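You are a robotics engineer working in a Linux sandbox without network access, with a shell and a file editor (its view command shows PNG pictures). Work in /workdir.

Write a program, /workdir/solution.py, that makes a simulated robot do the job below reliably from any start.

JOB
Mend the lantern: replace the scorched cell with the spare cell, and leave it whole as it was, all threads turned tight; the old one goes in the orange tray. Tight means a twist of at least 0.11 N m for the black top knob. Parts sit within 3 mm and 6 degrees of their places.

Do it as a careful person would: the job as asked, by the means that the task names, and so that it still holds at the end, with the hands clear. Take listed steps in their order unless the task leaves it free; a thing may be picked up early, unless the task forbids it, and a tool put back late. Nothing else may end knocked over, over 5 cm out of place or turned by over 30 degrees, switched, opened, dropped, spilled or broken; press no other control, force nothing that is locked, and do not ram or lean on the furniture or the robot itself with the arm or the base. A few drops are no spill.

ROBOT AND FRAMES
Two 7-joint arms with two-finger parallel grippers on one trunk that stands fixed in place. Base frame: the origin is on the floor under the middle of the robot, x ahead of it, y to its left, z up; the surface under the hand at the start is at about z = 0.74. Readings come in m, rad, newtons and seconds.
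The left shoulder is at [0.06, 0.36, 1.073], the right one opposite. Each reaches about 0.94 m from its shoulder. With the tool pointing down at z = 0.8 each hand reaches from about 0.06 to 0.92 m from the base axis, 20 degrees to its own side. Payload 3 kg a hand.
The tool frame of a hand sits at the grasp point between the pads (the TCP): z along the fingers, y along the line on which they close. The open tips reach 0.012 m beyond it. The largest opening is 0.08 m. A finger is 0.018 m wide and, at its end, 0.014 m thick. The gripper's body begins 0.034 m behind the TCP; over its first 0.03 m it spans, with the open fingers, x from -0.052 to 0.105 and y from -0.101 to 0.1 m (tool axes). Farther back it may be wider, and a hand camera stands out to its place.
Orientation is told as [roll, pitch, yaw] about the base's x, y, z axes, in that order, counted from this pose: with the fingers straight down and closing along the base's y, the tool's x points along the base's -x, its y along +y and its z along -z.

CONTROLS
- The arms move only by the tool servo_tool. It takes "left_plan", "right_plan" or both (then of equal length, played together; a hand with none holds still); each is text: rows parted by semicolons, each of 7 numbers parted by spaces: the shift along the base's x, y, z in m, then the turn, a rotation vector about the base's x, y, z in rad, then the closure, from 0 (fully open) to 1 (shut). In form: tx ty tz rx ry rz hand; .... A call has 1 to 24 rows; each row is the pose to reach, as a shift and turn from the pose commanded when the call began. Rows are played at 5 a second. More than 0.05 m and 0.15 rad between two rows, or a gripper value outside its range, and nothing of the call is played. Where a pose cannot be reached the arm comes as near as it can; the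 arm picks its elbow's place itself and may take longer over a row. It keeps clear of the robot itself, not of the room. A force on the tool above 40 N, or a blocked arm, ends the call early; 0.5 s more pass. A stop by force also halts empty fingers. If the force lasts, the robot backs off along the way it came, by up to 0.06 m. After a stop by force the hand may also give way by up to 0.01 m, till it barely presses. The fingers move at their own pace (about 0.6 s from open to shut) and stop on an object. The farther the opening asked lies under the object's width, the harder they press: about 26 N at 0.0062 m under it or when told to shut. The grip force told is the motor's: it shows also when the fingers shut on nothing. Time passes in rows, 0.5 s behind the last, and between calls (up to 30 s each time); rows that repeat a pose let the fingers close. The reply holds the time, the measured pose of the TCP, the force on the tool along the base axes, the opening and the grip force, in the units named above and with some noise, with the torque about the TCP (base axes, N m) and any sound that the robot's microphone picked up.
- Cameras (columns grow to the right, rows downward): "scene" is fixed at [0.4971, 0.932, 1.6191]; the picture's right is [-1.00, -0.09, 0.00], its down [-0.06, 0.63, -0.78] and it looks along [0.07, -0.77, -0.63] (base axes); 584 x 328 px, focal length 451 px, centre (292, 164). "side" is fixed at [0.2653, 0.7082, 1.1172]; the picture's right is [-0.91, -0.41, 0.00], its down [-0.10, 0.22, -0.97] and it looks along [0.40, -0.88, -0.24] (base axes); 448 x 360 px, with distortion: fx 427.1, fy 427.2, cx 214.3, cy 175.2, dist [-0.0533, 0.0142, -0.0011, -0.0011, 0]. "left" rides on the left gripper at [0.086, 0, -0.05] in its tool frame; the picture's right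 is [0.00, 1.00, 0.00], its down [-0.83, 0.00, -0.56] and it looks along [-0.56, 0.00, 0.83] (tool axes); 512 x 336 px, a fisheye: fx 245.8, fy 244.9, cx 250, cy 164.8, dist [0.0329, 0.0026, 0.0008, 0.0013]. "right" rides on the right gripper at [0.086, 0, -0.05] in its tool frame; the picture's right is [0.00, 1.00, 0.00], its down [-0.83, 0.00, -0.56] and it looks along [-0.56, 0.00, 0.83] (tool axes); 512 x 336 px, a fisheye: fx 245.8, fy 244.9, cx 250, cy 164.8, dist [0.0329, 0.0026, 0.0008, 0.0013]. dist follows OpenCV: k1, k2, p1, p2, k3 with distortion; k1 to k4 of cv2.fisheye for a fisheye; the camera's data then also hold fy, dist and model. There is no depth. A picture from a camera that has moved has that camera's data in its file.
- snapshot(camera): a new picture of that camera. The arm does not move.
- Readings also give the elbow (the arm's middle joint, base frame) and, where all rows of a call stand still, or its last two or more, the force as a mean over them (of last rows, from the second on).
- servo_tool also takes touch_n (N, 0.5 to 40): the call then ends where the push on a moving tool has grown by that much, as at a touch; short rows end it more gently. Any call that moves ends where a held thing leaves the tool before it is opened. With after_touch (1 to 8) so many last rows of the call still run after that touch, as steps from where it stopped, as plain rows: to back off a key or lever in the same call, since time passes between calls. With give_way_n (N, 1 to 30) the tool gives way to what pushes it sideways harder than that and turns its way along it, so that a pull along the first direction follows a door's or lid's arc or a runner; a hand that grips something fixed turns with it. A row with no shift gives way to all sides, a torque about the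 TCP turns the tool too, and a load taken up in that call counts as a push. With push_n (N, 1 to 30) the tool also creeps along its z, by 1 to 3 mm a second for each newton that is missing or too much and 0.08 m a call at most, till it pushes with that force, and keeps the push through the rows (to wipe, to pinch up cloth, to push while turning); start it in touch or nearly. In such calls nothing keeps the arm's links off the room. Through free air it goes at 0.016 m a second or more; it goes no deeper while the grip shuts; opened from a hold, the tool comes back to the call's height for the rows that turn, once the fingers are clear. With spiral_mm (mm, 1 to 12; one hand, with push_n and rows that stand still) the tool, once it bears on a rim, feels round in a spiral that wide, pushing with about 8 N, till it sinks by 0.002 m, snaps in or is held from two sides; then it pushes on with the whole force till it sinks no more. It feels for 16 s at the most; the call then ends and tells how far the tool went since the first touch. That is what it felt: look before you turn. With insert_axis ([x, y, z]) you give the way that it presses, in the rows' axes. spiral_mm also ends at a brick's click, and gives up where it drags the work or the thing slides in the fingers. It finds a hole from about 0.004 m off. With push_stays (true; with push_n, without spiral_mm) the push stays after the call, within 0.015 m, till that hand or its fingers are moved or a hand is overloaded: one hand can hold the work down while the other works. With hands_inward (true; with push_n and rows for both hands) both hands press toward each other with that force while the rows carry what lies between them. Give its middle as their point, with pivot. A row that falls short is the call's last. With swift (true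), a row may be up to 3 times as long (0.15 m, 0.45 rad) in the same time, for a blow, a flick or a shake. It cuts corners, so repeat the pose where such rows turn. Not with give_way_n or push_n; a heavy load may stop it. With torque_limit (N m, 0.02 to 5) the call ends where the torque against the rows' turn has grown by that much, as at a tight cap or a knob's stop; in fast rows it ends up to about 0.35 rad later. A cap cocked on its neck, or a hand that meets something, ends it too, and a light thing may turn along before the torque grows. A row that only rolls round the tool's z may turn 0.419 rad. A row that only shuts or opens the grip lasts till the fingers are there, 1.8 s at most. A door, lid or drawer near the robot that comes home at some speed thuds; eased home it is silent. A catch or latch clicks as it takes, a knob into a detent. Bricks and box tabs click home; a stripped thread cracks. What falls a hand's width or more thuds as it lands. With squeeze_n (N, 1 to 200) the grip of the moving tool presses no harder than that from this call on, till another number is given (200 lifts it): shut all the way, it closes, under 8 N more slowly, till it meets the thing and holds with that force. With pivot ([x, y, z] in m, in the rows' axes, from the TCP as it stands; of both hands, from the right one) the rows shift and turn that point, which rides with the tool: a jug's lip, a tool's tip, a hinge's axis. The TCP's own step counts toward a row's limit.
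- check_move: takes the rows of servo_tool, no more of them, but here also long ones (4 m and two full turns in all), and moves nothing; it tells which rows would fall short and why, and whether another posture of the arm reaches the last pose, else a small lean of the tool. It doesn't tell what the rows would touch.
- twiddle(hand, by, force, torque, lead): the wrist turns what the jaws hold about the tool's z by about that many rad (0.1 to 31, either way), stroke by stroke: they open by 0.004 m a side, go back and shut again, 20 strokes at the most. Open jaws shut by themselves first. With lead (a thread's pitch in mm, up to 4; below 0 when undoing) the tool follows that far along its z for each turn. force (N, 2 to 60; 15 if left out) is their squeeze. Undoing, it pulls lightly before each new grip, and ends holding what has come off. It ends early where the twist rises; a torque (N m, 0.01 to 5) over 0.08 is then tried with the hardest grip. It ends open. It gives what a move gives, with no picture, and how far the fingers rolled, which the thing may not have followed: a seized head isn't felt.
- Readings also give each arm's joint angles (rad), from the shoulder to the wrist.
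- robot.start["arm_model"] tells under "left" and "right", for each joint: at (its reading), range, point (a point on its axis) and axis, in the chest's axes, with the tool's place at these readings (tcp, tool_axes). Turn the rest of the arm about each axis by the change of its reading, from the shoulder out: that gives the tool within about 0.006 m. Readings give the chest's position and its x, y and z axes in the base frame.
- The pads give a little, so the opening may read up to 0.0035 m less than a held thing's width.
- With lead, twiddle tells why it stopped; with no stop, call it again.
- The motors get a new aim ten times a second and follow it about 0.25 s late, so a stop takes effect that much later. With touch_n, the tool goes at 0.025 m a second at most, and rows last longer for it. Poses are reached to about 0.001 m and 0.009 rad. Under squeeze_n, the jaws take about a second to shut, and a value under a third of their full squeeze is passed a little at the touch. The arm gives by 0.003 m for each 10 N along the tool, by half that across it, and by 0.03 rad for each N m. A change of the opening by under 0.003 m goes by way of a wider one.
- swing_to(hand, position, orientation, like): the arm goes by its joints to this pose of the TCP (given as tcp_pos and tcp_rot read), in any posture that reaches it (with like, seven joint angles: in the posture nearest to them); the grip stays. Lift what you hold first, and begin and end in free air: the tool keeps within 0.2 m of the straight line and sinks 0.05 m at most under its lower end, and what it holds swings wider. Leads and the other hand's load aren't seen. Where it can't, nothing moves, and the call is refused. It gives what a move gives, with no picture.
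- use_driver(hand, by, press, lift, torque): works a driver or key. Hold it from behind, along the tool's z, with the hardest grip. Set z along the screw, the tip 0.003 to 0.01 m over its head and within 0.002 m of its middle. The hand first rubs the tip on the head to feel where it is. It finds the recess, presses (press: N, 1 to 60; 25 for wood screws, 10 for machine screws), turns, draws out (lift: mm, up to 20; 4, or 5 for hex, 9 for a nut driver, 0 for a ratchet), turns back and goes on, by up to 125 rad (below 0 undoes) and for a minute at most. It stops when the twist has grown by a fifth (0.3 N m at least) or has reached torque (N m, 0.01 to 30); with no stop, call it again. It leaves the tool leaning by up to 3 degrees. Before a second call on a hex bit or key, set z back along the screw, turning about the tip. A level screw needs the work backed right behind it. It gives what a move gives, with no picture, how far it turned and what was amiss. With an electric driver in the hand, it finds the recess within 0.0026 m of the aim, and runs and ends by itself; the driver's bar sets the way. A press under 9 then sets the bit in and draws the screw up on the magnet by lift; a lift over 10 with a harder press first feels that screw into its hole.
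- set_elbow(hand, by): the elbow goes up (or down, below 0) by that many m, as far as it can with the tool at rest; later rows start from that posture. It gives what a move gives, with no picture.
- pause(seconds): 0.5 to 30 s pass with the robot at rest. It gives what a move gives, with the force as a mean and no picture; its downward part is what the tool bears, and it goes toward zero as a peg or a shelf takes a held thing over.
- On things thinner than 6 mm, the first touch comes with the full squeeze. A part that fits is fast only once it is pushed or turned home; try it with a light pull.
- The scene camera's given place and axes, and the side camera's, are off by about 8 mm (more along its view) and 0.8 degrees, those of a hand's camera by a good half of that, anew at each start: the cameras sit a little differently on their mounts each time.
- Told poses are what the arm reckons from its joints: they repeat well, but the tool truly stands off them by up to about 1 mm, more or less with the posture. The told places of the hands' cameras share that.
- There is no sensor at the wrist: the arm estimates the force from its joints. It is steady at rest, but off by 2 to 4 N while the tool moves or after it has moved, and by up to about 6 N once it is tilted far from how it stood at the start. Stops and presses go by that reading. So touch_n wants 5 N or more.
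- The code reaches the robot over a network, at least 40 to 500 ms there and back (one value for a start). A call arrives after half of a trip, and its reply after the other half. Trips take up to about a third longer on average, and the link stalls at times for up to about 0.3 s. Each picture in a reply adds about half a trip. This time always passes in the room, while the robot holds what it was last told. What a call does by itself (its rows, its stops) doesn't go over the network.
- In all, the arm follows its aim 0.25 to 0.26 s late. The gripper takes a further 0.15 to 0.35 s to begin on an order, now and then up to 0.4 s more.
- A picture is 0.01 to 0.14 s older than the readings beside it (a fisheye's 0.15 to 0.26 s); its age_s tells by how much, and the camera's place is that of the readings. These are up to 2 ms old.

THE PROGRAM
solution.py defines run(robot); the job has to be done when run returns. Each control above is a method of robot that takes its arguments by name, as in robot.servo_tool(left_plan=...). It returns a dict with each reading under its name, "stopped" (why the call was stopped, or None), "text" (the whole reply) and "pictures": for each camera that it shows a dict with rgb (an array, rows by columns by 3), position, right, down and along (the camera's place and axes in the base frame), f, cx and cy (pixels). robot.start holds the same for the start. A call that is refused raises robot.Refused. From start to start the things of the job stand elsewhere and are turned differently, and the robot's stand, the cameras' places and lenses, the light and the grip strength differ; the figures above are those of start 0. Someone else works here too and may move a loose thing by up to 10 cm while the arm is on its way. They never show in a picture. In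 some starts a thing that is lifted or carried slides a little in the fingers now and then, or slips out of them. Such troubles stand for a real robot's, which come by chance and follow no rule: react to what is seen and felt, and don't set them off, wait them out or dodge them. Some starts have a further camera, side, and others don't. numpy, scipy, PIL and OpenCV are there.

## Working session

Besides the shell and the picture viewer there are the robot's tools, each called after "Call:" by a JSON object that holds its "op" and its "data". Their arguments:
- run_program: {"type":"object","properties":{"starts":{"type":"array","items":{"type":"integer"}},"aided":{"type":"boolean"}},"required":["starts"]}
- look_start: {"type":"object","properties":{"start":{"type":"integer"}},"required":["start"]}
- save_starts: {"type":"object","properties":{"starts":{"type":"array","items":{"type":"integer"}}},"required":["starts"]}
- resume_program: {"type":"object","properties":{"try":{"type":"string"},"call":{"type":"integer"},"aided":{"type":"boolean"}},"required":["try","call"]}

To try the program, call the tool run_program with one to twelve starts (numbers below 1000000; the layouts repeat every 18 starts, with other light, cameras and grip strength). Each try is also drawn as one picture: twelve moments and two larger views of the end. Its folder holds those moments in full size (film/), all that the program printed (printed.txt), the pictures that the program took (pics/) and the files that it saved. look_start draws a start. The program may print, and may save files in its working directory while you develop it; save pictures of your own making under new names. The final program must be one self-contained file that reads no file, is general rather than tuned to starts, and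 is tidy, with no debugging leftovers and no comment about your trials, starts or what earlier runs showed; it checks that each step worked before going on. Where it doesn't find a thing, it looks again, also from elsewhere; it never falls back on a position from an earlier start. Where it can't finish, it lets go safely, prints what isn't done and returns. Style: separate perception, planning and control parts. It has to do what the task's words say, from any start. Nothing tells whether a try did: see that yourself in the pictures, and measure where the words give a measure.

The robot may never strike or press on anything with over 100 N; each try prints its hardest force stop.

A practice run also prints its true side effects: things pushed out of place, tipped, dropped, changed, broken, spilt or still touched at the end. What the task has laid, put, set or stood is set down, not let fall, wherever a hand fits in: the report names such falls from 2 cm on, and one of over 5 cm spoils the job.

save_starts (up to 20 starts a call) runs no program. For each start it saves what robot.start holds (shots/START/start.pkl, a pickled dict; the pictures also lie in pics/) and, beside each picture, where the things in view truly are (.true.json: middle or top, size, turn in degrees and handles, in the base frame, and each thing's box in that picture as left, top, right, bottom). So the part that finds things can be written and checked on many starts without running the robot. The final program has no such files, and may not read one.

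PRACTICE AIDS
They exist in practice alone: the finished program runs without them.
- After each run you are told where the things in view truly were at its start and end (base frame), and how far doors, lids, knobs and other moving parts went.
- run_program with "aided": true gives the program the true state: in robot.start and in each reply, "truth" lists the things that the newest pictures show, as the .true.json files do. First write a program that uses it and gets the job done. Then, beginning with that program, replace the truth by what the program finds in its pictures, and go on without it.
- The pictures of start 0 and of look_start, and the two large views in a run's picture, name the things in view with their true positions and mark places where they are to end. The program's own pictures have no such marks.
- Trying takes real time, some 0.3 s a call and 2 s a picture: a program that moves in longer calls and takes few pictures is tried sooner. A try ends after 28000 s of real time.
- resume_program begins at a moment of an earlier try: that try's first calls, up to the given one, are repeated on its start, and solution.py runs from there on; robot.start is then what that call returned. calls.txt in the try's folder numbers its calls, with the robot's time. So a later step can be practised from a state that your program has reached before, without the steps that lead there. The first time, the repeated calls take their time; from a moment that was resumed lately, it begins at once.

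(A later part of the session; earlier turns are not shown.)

```bash
cd /workdir; cat src/e_control.py
```

```text
# ======================================================================================
# Control
# ======================================================================================

ROWS = 23  # in one call, before the repeated last one
LEG = 7  # rows of a flight, after which the elbow is checked
HOVER = 0.05
TOUCH = 6  # N
LOOSE = 2.3  # turned this far from tight, the knob runs freely
LIGHT_PRESS, FIRM_PRESS = 0.003, 0.0055  # the arm gives 0.0003 m for each newton
PULL = 0.005
ATTEMPTS = 8
ELBOW_ROOM = 0.46  # sideways from the robot's middle
HOPS = 0.0012 * np.array([(0, 0, 0), (1, 0, 0), (-1, 0, 0), (0, 1, 0), (0, -1, 0)])


class Mishap(Exception):
    """A step has gone wrong; it may be tried again."""


class Arm:
    """One arm, with its readings, its camera and what it holds."""

    def __init__(self, robot, side):
        self.robot, self.side = robot, side
        self.hand = Thing('hand', [])
        self.load = None
        self.mount = None  # of the camera, once it is calibrated
        self.closure = 0.0
        self.read(robot.start)

    def read(self, reply):
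        position = np.array(reply[self.side + '_tcp_pos'], float)
        axes = Rotation.from_euler('xyz', reply[self.side + '_tcp_rot']).as_matrix() @ FINGERS_DOWN
        self.hand.put(frame(position, axes))
        self.stance = unwound(self.side, Stance(position, bearing(axes[:, 1]) - math.pi / 2, math.asin(-axes[2, 0])))
        self.width = reply[self.side + '_width']
        self.twist = reply[self.side + '_ft_torque'][2]
        self.elbow = reply[self.side + '_elbow']

    @property
    def hull(self):
        return Hull(self.side, self.width, self.load)

    def look(self):
        picture = self.robot.snapshot(camera=self.side)['pictures'][self.side]
        gripper = Thing('gripper', gripper_solids(self.width))
        gripper.put(self.hand.pose)
        return View(picture, gripper, np.zeros(6) if self.mount is None else self.mount)

    def send(self, tool, rows, **limits):
        plan = '; '.join(' '.join(f'{value:.5f}' for value in (*row, self.closure)) for row in rows)
        try:
            return tool(**{self.side + '_plan': plan}, **limits)
        except self.robot.Refused as refusal:
            raise Mishap(f'a move was refused: {refusal}') from refusal

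    def play(self, rows, **limits):
        """Plays rows of a shift and a turn, and tells whether one of the limits ended them."""
        reply = self.send(self.robot.servo_tool, rows, **limits)
        self.read(reply)
        stopped = reply['stopped'] or ''
        if self.load and (self.width < 0.008 or 'left the tool' in stopped):
            lost, self.load = self.load, None
            lost.forget()
            raise Mishap(f'the {lost.name} has slipped out of the fingers')
        if stopped and not limits:
            raise Mishap(stopped)
        return bool(stopped)

    def rows_through(self, stances):
        rows, turn = [], np.zeros(3)
        for stance in stances:
            short = Rotation.from_matrix(stance.pose[:3, :3] @ self.hand.pose[:3, :3].T).as_rotvec()
            turn = min(short, short - math.tau * unit(short), key=lambda way: np.linalg.norm(way - turn))
            rows.append([*(stance.position - self.stance.position), *turn])
        return rows

    def steps_along(self, path, stride):
        return [step for start, goal in zip([self.stance] + path, path) for step in start.steps_to(goal, stride)]

    def reaches(self, path):
        steps = self.steps_along(path, 0.03)
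        chosen = np.unique(np.linspace(0, len(steps) - 1, ROWS + 1).round().astype(int))
        reply = self.send(self.robot.check_move, self.rows_through([steps[i] for i in chosen]))
        return 'fall short' not in reply['text']

    def follow(self, path, stride=0.015):
        steps = self.steps_along(path, stride)
        for first in range(0, len(steps), ROWS):
            leg = steps[first:first + ROWS]
            self.play(self.rows_through(leg + leg[-1:]))
            if np.linalg.norm(self.stance.position - leg[-1].position) > 0.008:
                raise Mishap(f'the {self.side} arm has fallen short')

    def tuck_elbow(self):
        """Raises the elbow if it has swung out toward the room, or has stayed aside without need."""
        outward = heading(azimuth(self.side, wrist(self.side, self.stance)))
        aside = abs(np.cross(outward, self.elbow - SHOULDERS[self.side])[2])
        if abs(self.elbow[1]) > ELBOW_ROOM or (aside > 0.1 and strain(self.side, self.stance) < 0):
            with suppress(self.robot.Refused):
                self.read(self.robot.set_elbow(hand=self.side, by=0.15))

    def fly(self, path):
        """Follows a path through free air, in legs that are too short for the elbow to swing far."""
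        steps = self.steps_along(path, 0.03)
        for first in range(0, len(steps), LEG):
            self.tuck_elbow()
            self.follow(steps[first:first + LEG], 0.03)
        self.tuck_elbow()

    def settle(self, goal):
        """Goes to a stance close by, exactly; what counts is the underside of its load."""
        point = self.load.local[:3, 3] if self.load else np.zeros(3)
        self.follow([goal])
        for _ in range(3):
            error = carry(goal.pose, point) - carry(self.hand.pose, point)
            if np.linalg.norm(error[:2]) < 0.0004 and abs(error[2]) < 0.001:
                break
            self.play([[*error, 0, 0, 0]])

    def rise(self, distance):
        self.follow([self.stance.shifted(distance * UP)])

    def lower(self, height):
        """Goes straight down to a height, and tells whether it touched something on the way."""
        depth = self.stance.position[2] - height
        legs = math.ceil(depth / (ROWS * 0.003))
        for _ in range(legs):
            shifts = np.linspace(0, depth / legs, math.ceil(depth / legs / 0.003) + 1)[1:]
            if self.play([[0, 0, -shift, 0, 0, 0] for shift in (*shifts, shifts[-1])], touch_n=TOUCH):
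                return True
        return False

    def roll(self, angle, press=0.0, rise=0.0):
        """Turns about the upright tool, pressed down by so much meanwhile, and ends so much higher."""
        angles = np.linspace(0, angle, math.ceil(abs(angle) / 0.4) + 1)
        self.play([[0, 0, -press, 0, 0, each] for each in angles] + [[0, 0, rise, 0, 0, angle]])

    def open(self, opening):
        self.closure = 1 - min(opening, 0.08) / 0.08
        self.play([np.zeros(6)])

    def grip(self, part):
        self.open(0)
        if not -0.005 < self.width - part.width_at(self.stance.position) < 0.003:
            raise Mishap(f'the fingers have missed the {part.name}')

    def take(self, part):
        """Notes that the part in the fingers now goes with the hand, square to them and midway between them."""
        local = inverse(self.hand.pose) @ part.pose
        local = nudge(np.r_[0, 0, 0, local[1, 2] * np.cross((0, 1, 0), local[:3, 2])]) @ local
        local[1, 3] = 0
        part.attach(self.hand, local)
        self.load = part

    def release(self):
        self.load = None
        if self.closure == 1:
            self.open(max(0.03, self.width + 0.012))


class Mender:
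    """Does the job step by step, with one arm at work at a time."""

    def __init__(self, robot):
        self.arms = {side: Arm(robot, side) for side in SHOULDERS}
        self.arm = self.arms['left']
        self.scene = Scene()
        self.planner = Planner(self.scene)
        self.undone = 0.0  # how far the knob is turned from tight
        self.strayed = np.zeros(4)  # how far the work has shifted and turned the lantern

    def steps(self):
        scene = self.scene
        return [('find the things', self.survey),
                ('take the knob off', partial(self.take_off, scene.knob)),
                ('take the hood off', partial(self.take_off, scene.hood)),
                ('take the lamp deck off', partial(self.take_off, scene.deck)),
                ('tell which cell is scorched', self.identify),
                ('lay the scorched cell in the tray', self.dispose),
                ('put the spare cell in', partial(self.put_in, scene.spare)),
                ('put the lamp deck back', partial(self.put_in, scene.deck)),
                ('put the hood back', partial(self.put_in, scene.hood)),
                ('screw the knob tight', self.screw_on),
                ('leave the lantern as it stood', self.straighten),
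                ('check the work', self.inspect)]

    def attempt(self, step):
        """Tries a step until it works, each time with an empty hand; tells whether it did."""
        for _ in range(ATTEMPTS):
            try:
                self.empty_hand()
                step()
                return True
            except Mishap as mishap:
                print(f'Trouble: {mishap}.')
        return False

    def empty_hand(self):
        if self.arm.load:
            self.park(self.arm.load, self.arm.side)
        self.arm.release()

    def retire(self):
        """Lets go of what is still held, and takes the hand away."""
        with suppress(Mishap):
            self.empty_hand()
        with suppress(Mishap):
            for _ in range(3):
                floor = self.arm.hull.lowered_to(self.arm.stance, TABLE).position[2]
                if self.arm.load and self.arm.stance.position[2] > floor + 0.002:
                    self.arm.lower(floor)
            self.arm.release()
            self.arm.rise(HOVER)
            self.travel(HOMES[self.arm.side])

    # ---- moving

    def route(self, goal, floor):
        return self.planner.route(self.arm.hull, self.arm.stance, goal, floor)

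    def travel(self, goal, floor=CRUISE):
        """Brings the hand over a stance, as near to it as is safe."""
        self.arm.fly(self.route(goal, floor))

    def use(self, side):
        if side != self.arm.side:
            self.travel(HOMES[self.arm.side])
            self.arm = self.arms[side]

    def approach(self, goals, floor):
        """Brings the hand over the first goal that it can reach, with that goal in view, and returns it."""
        for goal in goals[:30]:
            path = self.route(goal._replace(lean=min(goal.lean, 0.3)), floor)
            if self.arm.reaches(path + [path[-1]._replace(lean=goal.lean), goal]):
                self.arm.fly(path)
                return goal
        raise Mishap(f'the {self.arm.side} arm has no way there')

    def close_in(self, plan, thing, gap=None, opening=None):
        """Brings the hand over the best stance of a plan, and returns that stance.

        It looks at the thing on arrival and, if a gap is given, again from that close.
        """
        floor = CARRY if self.arm.load else CRUISE
        for _ in range(4):
            goal = self.approach(plan(), floor)
            if not self.check(thing):
                continue
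            goal = nearest(plan() or [goal], goal)
            if opening:
                self.planner.tried.append(goal)
                self.arm.open(opening)
            self.travel(goal, floor)
            if gap is None:
                return goal
            if not self.arm.lower(goal.position[2] + gap) and self.check(thing):
                return nearest(plan() or [goal], goal)
        raise Mishap('things are not where they were seen')

    # ---- looking

    def views_from(self, stances):
        for stance in stances:
            path = self.route(stance, CRUISE)
            if self.arm.reaches(path):
                self.arm.fly(path)
                yield self.arm.look()

    def check(self, thing):
        """Measures all that is in view, and tells whether it is where it was; a missing thing is searched for."""
        before = {other: other.middle for other in self.scene.loose}
        view = self.arm.look()
        if self.arm.load:
            fit_held(view, self.scene.things, self.arm.load)
        self.scene.refresh(view)
        if thing and not self.scene.confirm(view, thing):
            self.search(thing)
            return False
        return all(np.linalg.norm(other.middle - was) < 0.012 for other, was in before.items())

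    def search(self, thing):
        scene, first, views = self.scene, self.arm.look(), []
        near = thing.middle if thing.known else self.arm.stance.position
        for side in [self.arm.side] if self.arm.load else [self.arm.side, other_side(self.arm.side)]:
            self.use(side)
            for view in self.views_from(self.planner.lookouts(side, near)):
                scene.refresh(view)
                views.append(view)
                if scene.trace(views[-4:] + [first], thing) if thing in scene.parts else scene.spot(view, thing):
                    return
        raise Mishap(f'the {thing.name} is not to be seen')

    def locate(self, thing):
        for each in (self.scene.foot, thing):
            if not each.known:
                self.search(each)

    def calibrate(self):
        """Finds the true mount of the working arm's camera, and returns the views that it took."""
        scene = self.scene
        views = list(self.views_from(self.planner.calibration_views(self.arm.side)))
        mount = calibrate(views, scene.things, scene.foot) if len(views) > 3 else None
        if mount is None or sum(likeness(view, scene.things, scene.foot) < SURE for view in views) > 1:
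            self.search(scene.foot)
            raise Mishap('the views of the lantern do not agree')
        self.arm.mount = mount
        return views

    def survey(self):
        scene = self.scene
        self.use('right')
        views = list(self.views_from(self.planner.surveys('right')))
        if not any(scene.spot(view, scene.foot) for view in views):
            self.search(scene.foot)
        self.use('right')
        scene.map = TableMap(views, scene.things)
        close_views = self.calibrate()
        for view in views:
            view.remount(self.arm.mount)
        views += close_views
        for thing in (scene.tray, scene.spare):
            if not any(scene.spot(view, thing) for view in views):
                self.search(thing)
        scene.map = TableMap(views, scene.things)

    def identify(self):
        scene = self.scene
        for view in self.views_from(self.planner.lookouts(self.arm.side, scene.foot.position)):
            if scene.spot(view, scene.foot) and scene.identify(view):
                return
        raise Mishap('no cell looks scorched')

    # ---- taking and setting down

    def come_down(self, plan, thing, opening):
        """Brings the open fingers down into the best stance of a plan."""
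        if self.arm.mount is None:
            self.calibrate()
        goal = self.close_in(plan, thing, HOVER, opening)
        self.arm.settle(goal.shifted(HOVER * UP))
        self.arm.lower(goal.position[2])
        if self.arm.stance.position[2] > goal.position[2] + 0.004:
            raise Mishap(f'the fingers have met something over the {thing.name}')
        self.arm.settle(goal)

    def reach_round(self, part):
        self.come_down(partial(self.planner.grasps, self.arm.side, part), part, self.planner.opening(part))

    def pick(self, part):
        """Lifts a part, and tells whether it has the grip that puts it into the lantern."""
        self.reach_round(part)
        stood, seated = part.upright, self.scene.seated(part)
        if seated and part is self.scene.knob:
            self.unscrew()
        else:
            self.arm.grip(part)
            self.arm.take(part)
        self.planner.tried.clear()
        if seated:
            self.arm.follow(self.planner.way_out(self.arm.side, part, self.arm.stance))
        self.arm.follow(self.route(self.arm.stance, CARRY)[-1:])
        self.check(None)
        return stood and abs(upright_lean(part) - part.lean) < 0.08

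    def fetch(self, part, side, proper):
        """Ends with the part in that hand and, if asked, in its proper grip; it may be set down on the way."""
        for _ in range(5):
            self.locate(part)
            taker = self.planner.taker(part, side)
            if taker is None:
                self.clear_way(part)
                continue
            self.use(taker)
            if (self.pick(part) or not proper) and taker == side:
                return
            self.park(part, side)
        raise Mishap(f'the {part.name} is hard to get hold of')

    def clear_way(self, part):
        """Takes away what keeps the hands from a part: another part, or the lantern."""
        blocker = self.planner.blocker(part)
        shift = None if blocker or part.parent else self.planner.retreat(part)
        if blocker:
            self.set_aside(blocker)
        elif shift is not None:
            self.slide_lantern(shift)
        else:
            self.search(part)
            raise Mishap(f'no hand can get at the {part.name}')

    def slide_lantern(self, shift):
        """Slides the open lantern over the table, held by its hood or else by its rod."""
        foot, hood = self.scene.foot, self.scene.hood
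        height, opening = (FLOOR + hood.grip_height, 0.08) if self.scene.seated(hood) else (ROD_TOP - 0.003, 0.03)
        self.use(self.planner.lantern_side())
        self.come_down(partial(self.planner.holds, self.arm.side, height), foot, opening)
        self.arm.open(0)
        self.arm.follow([self.arm.stance.shifted(shift)], 0.004)
        before = foot.pose
        foot.put(frame(shift) @ before)
        self.arm.release()
        self.arm.rise(HOVER)
        self.check(foot)
        self.note_stray(before)

    def note_stray(self, before):
        """Notes how the work has moved the lantern since it had that pose, and returns how far it has turned."""
        foot = self.scene.foot
        turn = wrap(foot.yaw - bearing(before[:3, 0]))
        self.strayed += [*(foot.position - before[:3, 3]), turn]
        return turn

    def set_down(self, part, goal):
        """Lowers the held part from over a stance until it bears, lets go, and looks how it has come to rest."""
        self.arm.lower(goal.position[2] - GAP)
        if self.arm.stance.position[2] > goal.position[2] + 0.012:
            raise Mishap(f'something is in the way of the {part.name}')
        part.put(come_to_rest(part))
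        self.arm.release()
        self.arm.rise(HOVER)
        self.check(part)

    def park(self, part, taker):
        self.set_down(part, self.close_in(partial(self.planner.parkings, self.arm.side, part, taker), None))

    def set_aside(self, part):
        side = self.planner.lantern_side()
        self.fetch(part, side, proper=False)
        self.park(part, side)

    def take_off(self, part):
        self.locate(part)
        if self.scene.seated(part):
            self.set_aside(part)
        if self.scene.seated(part):
            raise Mishap(f'the {part.name} is still on the lantern')

    def dispose(self):
        scene, cell = self.scene, self.scene.old
        self.locate(cell)
        if not scene.in_tray(cell):
            self.fetch(cell, self.planner.tray_side(), proper=False)
            self.set_down(cell, self.close_in(partial(self.planner.layings, self.arm.side, cell), scene.tray))
        if not scene.in_tray(cell):
            raise Mishap('the scorched cell has missed the tray')
        cell.put(cell.pose, scene.tray)

    # ---- putting together

    def insert(self, part, rise=0.0):
        """Brings a part down to so much over its seat, feeling for the way where it meets a rim; it stays held."""
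        foot, side = self.scene.foot, self.planner.seater(part)
        for intruder in self.planner.intruders(side, part):
            self.set_aside(intruder)
        self.fetch(part, side, proper=True)
        self.close_in(partial(self.planner.entrances, side, part), foot, 0)
        plan, height = partial(self.planner.seatings, side, part), part.entry + GAP
        for hop in HOPS:
            self.arm.settle(nearest(plan(), self.arm.stance).shifted(height * UP))
            if not self.check(foot):
                raise Mishap('things are not where they were seen')
            seating = nearest(plan(), self.arm.stance)
            self.arm.settle(seating.shifted(hop + height * UP))
            self.arm.lower(seating.position[2] - GAP)
            height = self.arm.stance.position[2] - seating.position[2]
            if abs(height - rise) < 0.004:
                self.arm.load = None
                self.scene.seat(part, rise)
                return
            height += 0.005
        raise Mishap(f'the {part.name} does not go home')

    def put_in(self, part):
        self.locate(part)
        if not self.scene.seated(part):
            self.insert(part)
            self.arm.release()
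            self.arm.rise(HOVER)
            self.check(part)
        if not self.scene.seated(part):
            raise Mishap(f'the {part.name} has not stayed in its seat')

    # ---- turning the knob

    def note_turn(self, angle):
        self.undone += angle
        self.scene.seat(self.scene.knob, THREAD_LEAD * np.clip(self.undone, 0, THREAD_ANGLE))

    def watch_lantern(self):
        """Measures the lantern under the hand, and returns how far it has turned."""
        foot = self.scene.foot
        before = foot.pose
        if not self.scene.confirm(self.arm.look(), foot):
            foot.forget()
            raise Mishap('the lantern is not where it was seen')
        turn = self.note_stray(before)
        self.note_turn(-turn)
        return turn

    def grip_knob(self, yaw):
        """Takes a new grip of the knob at a yaw, centred by a view before and after the hand has rolled there."""
        arm, knob = self.arm, self.scene.knob
        if np.linalg.norm(arm.stance.position - knob.grip_point) > 0.006:
            self.reach_round(knob)
        arm.release()
        self.watch_lantern()
        first = knob.grip_point
        arm.roll(yaw - arm.stance.yaw)
        self.watch_lantern()
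        arm.settle(Stance((first + knob.grip_point) / 2, yaw))
        try:
            arm.grip(knob)
        except Mishap:
            knob.forget()
            raise

    def stroke(self, angle, press):
        self.arm.roll(angle, press, THREAD_LEAD * angle)
        self.note_turn(angle)

    def comes_off(self):
        """Tries the knob with a short pull; if the lantern does not come along, the knob stays in the hand."""
        arm, knob = self.arm, self.scene.knob
        arm.take(knob)
        arm.rise(PULL)
        if not self.scene.hangs(arm.look(), PULL):
            return True
        arm.load = None
        self.note_turn(0)
        arm.rise(-PULL)
        return False

    def unscrew(self):
        for _ in range(20):
            self.grip_knob(self.planner.stroke_start(self.arm.side, 1))
            if self.undone < LOOSE:
                self.stroke(LOOSE / 2, FIRM_PRESS)
            else:
                self.stroke(STROKE, LIGHT_PRESS)
            if self.undone > THREAD_ANGLE + 1 and self.comes_off():
                return
        raise Mishap('the knob does not come off')

    def screw_on(self):
        knob = self.scene.knob
        self.locate(knob)
        if not self.scene.seated(knob):
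            self.insert(knob, THREAD_LEAD * THREAD_ANGLE)
            self.undone = THREAD_ANGLE
            self.stroke(-3.0, 0)
        for _ in range(12):
            if self.undone > LOOSE + 0.5:
                self.grip_knob(self.planner.stroke_start(self.arm.side, -1))
                self.stroke(-min(STROKE, self.undone - LOOSE), LIGHT_PRESS)
        if not self.tighten():
            self.arm.release()
            self.set_aside(knob)
            raise Mishap('the knob has not found its thread')
        self.arm.release()

    def tighten(self):
        """Turns the knob in small steps, pressing the lantern on the table, and tells whether it became tight."""
        gauge = TwistGauge()
        for _ in range(8):
            self.grip_knob(self.planner.tightening_start(self.arm.side))
            self.arm.rise(-FIRM_PRESS)
            try:
                for _ in range(round(TIGHTENING_STROKE / NOTCH)):
                    self.stroke(-NOTCH, 0)
                    gauge.add(self.arm.twist, -self.watch_lantern())
                    if gauge.tight:
                        print(f'The knob is tight: it took about {gauge.twist():.2f} N m.')
                        return True
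            finally:
                self.arm.rise(FIRM_PRESS)
        return False

    def straighten(self):
        """Brings the lantern back, lifted by its knob, if the work has shifted or turned it."""
        arm, foot = self.arm, self.scene.foot
        self.locate(self.scene.knob)
        for _ in range(4):
            shift, turn = -self.strayed[:3] * (1, 1, 0), np.clip(-self.strayed[3], -1, 1)
            if np.linalg.norm(shift) < 0.01 and abs(turn) < math.radians(6):
                return
            self.grip_knob(self.planner.tightening_start(arm.side) - TIGHTENING_STROKE / 2)
            arm.rise(PULL)
            arm.follow([Stance(arm.stance.position + shift, arm.stance.yaw + turn)])
            arm.rise(-PULL)
            before = foot.pose
            foot.put(frame(foot.position + shift, turned(foot.yaw + turn)))
            self.note_stray(before)
            arm.release()
            self.watch_lantern()
        raise Mishap('the lantern does not go back to its place')

    def inspect(self):
        scene = self.scene
        self.search(scene.hood)
        self.search(scene.knob)
        if not (scene.seated(scene.hood) and scene.seated(scene.knob)):
            raise Mishap('the lantern is not whole')
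        self.use(self.planner.tray_side())
        self.search(scene.old)
        self.dispose()


def run(robot):
    mender = Mender(robot)
    steps = mender.steps()
    while steps and mender.attempt(steps[0][1]):
        steps.pop(0)
    mender.retire()
    print('Not done: ' + '; '.join(name for name, _ in steps) + '.' if steps else 'The lantern is mended.')
```

```bash
cd /workdir; cat src/d_planning.py
```

```text
# ======================================================================================
# Planning
# ======================================================================================

SHOULDERS = {'right': np.array([0.06, -0.36, 1.073]), 'left': np.array([0.06, 0.36, 1.073])}
HOMES = {'right': Stance(np.array([0.42, -0.44, 1.1]), 0.0), 'left': Stance(np.array([0.42, 0.44, 1.1]), 0.0)}
UPPER_ARM, FOREARM, FOREARM_KINK = 0.327, 0.393, 0.21
REACH = 0.712  # of the wrist joint, from the shoulder
ROLL_RANGE = 2.7  # either way from the middle of the last joint's range
BEND_RANGE = 0.65  # of the fingers above the line of the forearm
LEANS = math.radians(-50), math.radians(40)  # beyond these the gripper's body meets the table
CRUISE = TABLE + 0.165  # above all the things
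CARRY = TABLE + 0.04  # a part is carried this low, where nothing is in its way
PARKING_SPOTS = np.array([(x, y, TABLE) for y in np.arange(-0.56, 0.3, 0.02) for x in np.arange(0.48, 0.8, 0.02)])
MARGIN = 0.015
GAP = 0.008  # under a held part, before it is lowered by feel
DRAW = 0.04  # how far a cell is drawn from the rod, over its sleeve
STROKE = 3.9
TIGHTENING_STROKE = 1.35


def other_side(side):
    return 'left' if side == 'right' else 'right'


def azimuth(side, point):
    return bearing(point - SHOULDERS[side])


def middle_yaw(side, point):
    """The yaw at which a hand over the point has its last joint in the middle of its range."""
    return azimuth(side, point) + (math.pi / 4 if side == 'right' else -math.pi / 4)


def easy_yaw(side, point, lean):
    """A yaw at which a hand over the point leans that far with ease; the wrist bends most freely sideways."""
    return azimuth(side, point) + (abs(lean) > 0.3) * (np.sign(SHOULDERS[side][1]) + math.pi * (lean < 0))


def unwound(side, stance):
    middle = middle_yaw(side, stance.position)
    return stance._replace(yaw=middle + wrap(stance.yaw - middle))


def wrist(side, stance):
    along = stance.pose[:3, 2]
    behind = stance.position - 0.207 * along
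    inward = SHOULDERS[side] - behind
    return behind + 0.088 * unit(inward - along * (inward @ along))


def slack(side, stance):
    """How much farther the arm could reach."""
    return REACH - np.linalg.norm(wrist(side, stance) - SHOULDERS[side])


def roll_slack(side, stance):
    """How much farther the last joint could turn."""
    return ROLL_RANGE - abs(wrap(stance.yaw - middle_yaw(side, stance.position)))


def strain(side, stance):
    """How far the fingers point above the line of the forearm; the wrist bends only a little that way."""
    span = wrist(side, stance) - SHOULDERS[side]
    length = np.linalg.norm(span)
    spread = math.acos(min(1, (length ** 2 + FOREARM ** 2 - UPPER_ARM ** 2) / (2 * length * FOREARM)))
    slope = math.asin(span[2] / length) - spread - FOREARM_KINK
    return stance.pose[:3, 2] @ (math.cos(slope) * UP - math.sin(slope) * heading(bearing(span)))


def leeway(side, stance):
    """How far the arm keeps from its limits of reach, roll and bend, as a length; more than a margin is no gain."""
    return min(MARGIN, slack(side, stance), 0.1 * roll_slack(side, stance), 0.1 * (BEND_RANGE - strain(side, stance)))


def within_reach(side, stance):
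    while slack(side, stance) < 0.01:
        stance = stance.shifted(-0.005 * heading(azimuth(side, stance.position)))
    return stance


def at_ease(side, stance):
    """A stance in reach that leans so little that the wrist keeps clear of being straight, where it may flip over."""
    stance = within_reach(side, stance)
    while strain(side, stance) > -0.15 and abs(stance.lean) > 0.05:
        stance = stance._replace(lean=0.8 * stance.lean)
    return stance


def looking_at(side, point, turn, lean, distance):
    """A stance whose camera faces the point; the turn counts from the arm's own direction."""
    stance = Stance(point, azimuth(side, point) + turn, lean)
    return unwound(side, within_reach(side, stance.shifted(-stance.pose[:3, :3] @ (CAMERA + distance * GAZE))))


def upright_lean(part, hand=None):
    """The lean at which the hand that holds a part, or would hold it from that pose, has it upright."""
    local = part.local if hand is None else inverse(hand) @ part.pose
    return math.atan2(-local[0, 2], -local[2, 2])


def can_stand(part, hand=None):
    """Tells whether that hand can turn the part near enough to upright."""
    lean = upright_lean(part, hand)
    return abs(lean - np.clip(lean, *LEANS)) < part.righting_tilt


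def nearest(stances, stance):
    return min(stances, key=lambda other: np.linalg.norm(other.pose - stance.pose))


def alike(stance, other):
    return np.linalg.norm(stance.position - other.position) < 0.01 and np.linalg.norm(stance.pose - other.pose) < 0.5


class Hull:
    """The room that a hand takes up, with its forearm and with what it holds."""

    def __init__(self, side, width, load=None):
        self.side = side
        self.pieces = [(np.eye(4), gripper_solids(width) + wrist_solids())]
        if load:
            self.pieces.append((load.local, load.solids))

    @cached_property
    def skin(self):
        return np.vstack([carry(local, solid.skin(0.01 if isinstance(solid, Cylinder) else 1))
                          for local, solids in self.pieces for solid in solids])

    def gaps(self, stance, points):
        """The distance of each point from it."""
        joint = wrist(self.side, stance)
        forearm = SHOULDERS[self.side] - joint
        share = np.clip((points - joint) @ forearm / (forearm @ forearm), 0, 1)
        gaps = [np.linalg.norm(points - joint - share[..., None] * forearm, axis=-1) - 0.07]
        for local, solids in self.pieces:
            inside = carry(inverse(stance.pose @ local), points)
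            gaps += [solid.distance(inside) for solid in solids]
        return np.min(gaps, axis=0)

    def clearance(self, stance, points):
        close = np.linalg.norm(points - stance.position, axis=1) < 0.35
        return self.gaps(stance, points[close]).min(initial=1.0)

    def lowered_to(self, stance, floor):
        """The stance at the height where the hull's lowest point is on a floor."""
        return stance.shifted((floor - carry(stance.pose, self.skin)[:, 2].min()) * UP)


class Planner:
    """Chooses stances and routes from what is known of the scene; its lists have the best stance first."""

    def __init__(self, scene):
        self.scene = scene
        self.tried = []  # stances since the last grasp that held; others are preferred to them

    def obstacles(self, ignored=()):
        roots = [thing for thing in self.scene.loose if thing not in ignored]
        points = [carry(thing.pose, thing.skin) for thing in self.scene.things if any(map(thing.rides_on, roots))]
        return np.vstack(points + [self.scene.map.points if self.scene.map else np.zeros((0, 3))])

    def ranked(self, hull, options, ignored=()):
        """Of (stance, drawback) pairs, the stances that are in reach and touch nothing."""
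        points, scored = self.obstacles(ignored), []
        for stance, drawback in options:
            stance = unwound(hull.side, stance)
            if slack(hull.side, stance) > 0 and roll_slack(hull.side, stance) > 0:
                clearance = hull.clearance(stance, points)
                drawback += 0.2 * max(0, strain(hull.side, stance)) ** 2
                drawback += 0.04 * sum(alike(stance, other) for other in self.tried)
                if clearance > 0.002:
                    scored.append((drawback - min(clearance, 0.03), stance))
        return [stance for _, stance in sorted(scored, key=lambda option: option[0])]

    def route(self, hull, start, goal, floor):
        """Stances from over the start to over the goal that keep above a floor and clear of all things."""
        points = self.obstacles()
        first = start.at_height(goal.position[2]) if floor < CRUISE else start
        path = [start] + [at_ease(hull.side, step) for step in [first] + first.steps_to(goal, 0.03)] + [goal]
        heights = []
        for stance in path:
            height = max(stance.position[2], hull.lowered_to(stance, floor).position[2])
            while hull.clearance(stance.at_height(height), points) < MARGIN and height < 1.1:
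                height += 0.005
            heights.append(height)
        return [stance.at_height(height) for stance, height in zip(path, ndimage.maximum_filter1d(heights, 3))]

    # ---- where to look from

    @staticmethod
    def surveys(side):
        outward = np.sign(SHOULDERS[side][1])
        return [Stance(np.array([0.56, outward * y, 1.1]), 0.0, -0.25) for y in (0.35, 0.0)]

    def lookouts(self, side, point):
        """Stances that show the table round a point from several sides, and then all of it."""
        point = np.array([*point[:2], TABLE + 0.03])
        return [looking_at(side, point, turn, lean, 0.27)
                for turn, lean in ((0, -0.15), (1.3, 0), (-1.3, 0), (math.pi, -0.3))] + self.surveys(side)

    def calibration_views(self, side):
        top = self.scene.foot.position + ROD_TOP * UP
        slanted = [looking_at(side, top - 0.06 * UP, turn, lean, 0.2)
                   for turn, lean in ((-1.4, 0), (-0.2, -0.35), (0.9, 0.2), (1.8, -0.1))]
        return slanted + [within_reach(side, Stance(top, middle_yaw(side, top) + turn)) for turn in (2, 0, -2)]

    # ---- which arm

    def lantern_side(self):
        highest = Stance(self.scene.foot.position + (ROD_TOP + MARGIN + self.scene.hood.grip_height) * UP, 0)
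        return 'right' if slack('right', highest) > 0 else 'left'

    def slot_side(self, slot, side):
        """The arm that has more leeway at a cell's slot; the given one if both have enough."""
        stances = self.slot_stances(slot)
        return max(side, other_side(side), key=lambda each: min(leeway(each, stance) for stance in stances))

    def seater(self, part):
        """The arm that puts a part into the lantern."""
        return self.slot_side(part.seat, self.lantern_side()) if part.lean else self.lantern_side()

    def tray_side(self):
        return 'right' if slack('right', self.tray_stance('right')) > 0.005 else 'left'

    def tray_stance(self, side):
        """About how a hand stands when it lays a cell in the tray."""
        outward = azimuth(side, self.scene.tray.position)
        return Stance(self.scene.tray.position + 0.03 * UP - 0.018 * heading(outward), outward + math.pi, -CELL_LEAN)

    # ---- taking

    def opening(self, part):
        cramped = part.lean and self.scene.seated(part) or not part.upright
        width = part.width_at(part.grip_point) if part.upright else part.width
        return min(0.08, width + (0.014 if cramped else 0.024))

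    @staticmethod
    def standing_grasp(part, base, yaw, axis=UP):
        return Stance(base + part.grip_height * axis - (0.003 if part.lean else 0) * heading(yaw), yaw, part.lean)

    @staticmethod
    def righting_grasp(part, spot, yaw):
        """About how a hand takes a part that lies with its top toward that yaw, so as to stand it up."""
        return Stance(spot + (part.grip_height - part.height / 2) * heading(yaw) + 0.02 * UP, yaw, LEANS[0])

    def slot_yaw(self, slot):
        """A hand comes at a cell's slot from outside, facing the rod."""
        return self.scene.foot.yaw + bearing(slot) + math.pi

    def slot_stances(self, slot):
        """About how a hand stands when it holds a cell in a slot, and when it has drawn it out."""
        cell = self.scene.spare
        grasp = self.standing_grasp(cell, carry(self.scene.foot.pose, slot), self.slot_yaw(slot))
        return grasp, grasp.shifted(cell.entry * UP - DRAW * heading(grasp.yaw))

    def grasps(self, side, part, ignored=()):
        hull = Hull(side, self.opening(part))
        turns = np.radians(np.arange(-180, 180, 15))
        natural = azimuth(side, part.position)
        if part.lean and self.scene.seated(part):
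            options = [(self.standing_grasp(part, part.position, self.slot_yaw(part.seat)), 0)]
        elif part.upright:  # without its own lean it has to be set down and taken again
            options = [(self.standing_grasp(part, part.position, natural + turn, part.axis)._replace(lean=lean),
                        0.005 * abs(turn) + 0.028 * (lean != part.lean)) for turn in turns for lean in (0, CELL_LEAN)]
        elif part.upside_down:
            options = [(Stance(part.position - 0.004 * UP, natural + turn, lean),
                        0.005 * abs(turn) + 0.028 * (lean == 0)) for turn in turns for lean in (0, CELL_LEAN, LEANS[0])]
        else:  # the more the hand leans over its top end, the nearer to upright it can turn it
            length = part.grip_height - min(0.011, part.solids[0].high / 2)
            options = [(Stance(part.grip_point - back * part.axis, bearing(part.axis) + flip, lean),
                        0.02 * lean * math.cos(flip) + back)
                       for back in np.linspace(0, length, 1 + round(length / 0.04)) for flip in (0, math.pi)
                       for lean in np.radians((-50, -25, 0, 20, 35)) if back == 0 or lean * math.cos(flip) >= 0]
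        own, fitting = carry(part.pose, part.skin), []
        for stance, drawback in options:
            stance = stance.at_height(max(stance.position[2], hull.lowered_to(stance, TABLE + 0.002).position[2]))
            closing = Hull(side, part.width_at(stance.position) + 0.012)
            if min(hull.clearance(stance, own), closing.clearance(stance, own)) > 0.001:
                drawback += 0.03 * (part is not self.scene.old and not can_stand(part, stance.pose))
                fitting.append((stance, drawback + 0.05 * abs(stance.pose[:3, 1] @ part.axis)))
        return self.ranked(hull, fitting, (part.parent or part, *ignored))

    def taker(self, part, side, ignored=()):
        """The arm that can take a part, that one if possible; None if neither can."""
        if part.lean and self.scene.seated(part):
            side = self.slot_side(part.seat, side)
        return next((each for each in (side, other_side(side)) if self.grasps(each, part, ignored)), None)

    def blocker(self, part):
        """The nearest part that can be taken away, if other parts keep the hands from this one; else None."""
        others = [other for other in self.scene.strewn if other is not part and self.taker(other, 'right')]
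        if not self.taker(part, 'right', self.scene.strewn):
            return None
        return min(others, key=lambda other: other.distance(part.middle), default=None)

    def retreat(self, part):
        """A short, free shift of the lantern that lets a hand get at a loose part; None if there is none."""
        foot, side = self.scene.foot, self.lantern_side()
        pose, points = foot.pose, self.obstacles([foot])
        away, least_gap = bearing(foot.position - part.middle), min(GAP, foot.distance(points).min() - 0.001)
        for length, turn in itertools.product((0.03, 0.05, 0.08), sorted(np.radians(np.arange(-120, 121, 20)), key=abs)):
            shift = length * heading(away + turn)
            if all(foot.distance(points - share * shift).min() > least_gap for share in np.linspace(0.2, 1, 5)):
                foot.put(frame(shift) @ pose)
                helps = self.lantern_side() == side and self.taker(part, side, self.scene.strewn)
                foot.put(pose)
                if helps and self.scene.map.covers(foot.position + shift):
                    return shift
        return None

    def holds(self, side, height):
        """Stances with the fingers round the lantern's axis, at that height over the table."""
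        point = self.scene.foot.position + height * UP
        options = [(Stance(point, azimuth(side, point) + turn), 0.005 * abs(turn)) for turn in (0, 1, -1, 2)]
        return self.ranked(Hull(side, 0.08), options, [self.scene.foot])

    # ---- setting down

    @staticmethod
    def setting(hull, part, spot, yaw, lean):
        """The stance that brings a held part down on a surface, with its middle over a spot."""
        stance = Stance(spot, yaw, lean)
        middle = carry(stance.pose @ part.local, part.height / 2 * UP)
        return hull.lowered_to(stance.shifted(spot - middle), spot[2])

    def reserved(self):
        """The hulls and stances for which later steps need room."""
        scene, foot = self.scene, self.scene.foot
        side = self.lantern_side()
        needs = [(side, Stance(foot.position + 0.1 * UP, azimuth(side, foot.position)))]
        for part in scene.strewn:
            needs += [(side, grasp) for grasp in (self.grasps(side, part) or self.grasps(side, part, scene.strewn))[:1]]
        if scene.old.parent is not scene.tray:
            needs.append((self.tray_side(), self.tray_stance(self.tray_side())))
        if not scene.seated(scene.spare):
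            for slot in SLOTS if scene.spare.seat is None else [scene.spare.seat]:
                sides = {self.slot_side(slot, each) for each in (side, self.tray_side())}
                needs += [(each, stance) for each in sides for stance in self.slot_stances(slot)
                          if slack(each, stance) > 0]
        return [(Hull(each, 0.07), stance) for each, stance in needs]

    def parkings(self, side, part, taker):
        """Stances that set a held part down out of the way, where the taker can reach it."""
        stands, way = can_stand(part), np.sign(upright_lean(part))
        lean = np.clip(upright_lean(part) - (0 if stands else way * part.fallen_tilt), *LEANS)
        radius = max(np.abs(part.skin[:, 0]).max(), 0 if stands else part.height / 2)
        spots = PARKING_SPOTS[self.scene.map.room_at(PARKING_SPOTS) > radius + 0.03]
        columns = spots[:, None] + Cylinder(HIDDEN, radius, 0, part.height).skin(0.025)
        gaps = np.min([hull.gaps(stance, columns).min(axis=1) for hull, stance in self.reserved()], axis=0)
        hull, takers_hull = Hull(side, 2 * radius + 0.024, part), Hull(taker, 2 * radius + 0.024)
        points, options = self.obstacles(), []
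        for spot, gap in zip(spots, gaps):
            if stands:
                grasp = self.standing_grasp(part, spot, easy_yaw(taker, spot, part.lean))
                yaw = easy_yaw(side, spot, lean)
            else:  # it is laid so that the taker can stand it up
                grasp = self.righting_grasp(part, spot, easy_yaw(taker, spot, LEANS[0]))
                yaw = grasp.yaw + math.pi * (way < 0)
            if 0.05 < slack(taker, grasp) < 0.33:
                gap = min(gap, takers_hull.clearance(grasp, points))
                detour = abs(np.linalg.norm(spot - self.scene.foot.position) - 0.17)
                options.append((self.setting(hull, part, spot, yaw, lean), 0.05 * detour + max(0, 0.03 - gap)))
        return self.ranked(hull, options)

    def layings(self, side, cell):
        """Stances that lay a held cell in the tray."""
        tray, hull, options = self.scene.tray, Hull(side, 0.03, cell), []
        outward = azimuth(side, tray.position)
        for lean, turn, inward in itertools.product(np.radians(np.arange(-40, 36, 5)),
                                                    np.radians(np.arange(0, 360, 20)), (0, 0.012)):
            steepness = abs(abs(upright_lean(cell) - lean) - math.pi / 2)
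            if steepness < 0.55:
                spot = tray.position + TRAY_FLOOR * UP - inward * heading(outward)
                options.append((self.setting(hull, cell, spot, outward + turn, lean), 0.02 * steepness + 0.2 * inward))
        return self.ranked(hull, options)

    def seatings(self, side, part):
        """Stances that hold a part in its seat, if possible turned the way it was."""
        foot, lean = self.scene.foot, upright_lean(part)
        if part.lean:
            yaws = [self.slot_yaw(part.seat)]
        elif part is self.scene.knob:
            yaws = [middle_yaw(side, foot.position) + 0.5]
        else:
            own_yaw = bearing((Stance(foot.position, 0, lean).pose @ part.local)[:3, 0])
            yaws = [foot.yaw - own_yaw, azimuth(side, foot.position)]
        options = []
        for rank, yaw in enumerate(yaws):
            stance = Stance(carry(foot.pose, part.seat), yaw, lean)
            options.append((stance.shifted(-stance.pose[:3, :3] @ part.local[:3, 3]), 0.02 * rank))
        return self.ranked(Hull(side, 0.03), options, [foot])

    def intruders(self, side, part):
        """The parts that lie where the leaning hand has to be when it puts a cell in."""
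        if not part.lean:
            return []
        hull, grasp = Hull(side, 0.03), self.slot_stances(part.seat)[0]
        return [other for other in self.scene.strewn
                if other is not part and hull.clearance(grasp, carry(other.pose, other.skin)) < GAP / 2]

    def way_out(self, side, part, stance):
        """Stances by which a part leaves its seat; a cell is then drawn away from the rod, if there is room."""
        free = stance.shifted((part.entry + GAP) * UP)
        drawn = free.shifted(-DRAW * heading(stance.yaw))
        roomy = Hull(side, 0.03).clearance(drawn, self.obstacles([self.scene.foot])) > GAP
        return [free, drawn] if part.lean and roomy else [free]

    def entrances(self, side, part):
        return [self.way_out(side, part, seating)[-1] for seating in self.seatings(side, part)]

    # ---- turning the knob

    def stroke_start(self, side, way):
        return middle_yaw(side, self.scene.foot.position) - way * STROKE / 2

    def tightening_start(self, side):
        """A yaw from which the camera has the lantern's handle in view for a whole stroke."""
        foot = self.scene.foot
        starts = middle_yaw(side, foot.position) + np.array([-1.0, 0.7, 2.4])
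        return min(starts, key=lambda start: abs(wrap(start - TIGHTENING_STROKE / 2 - foot.yaw)))
```

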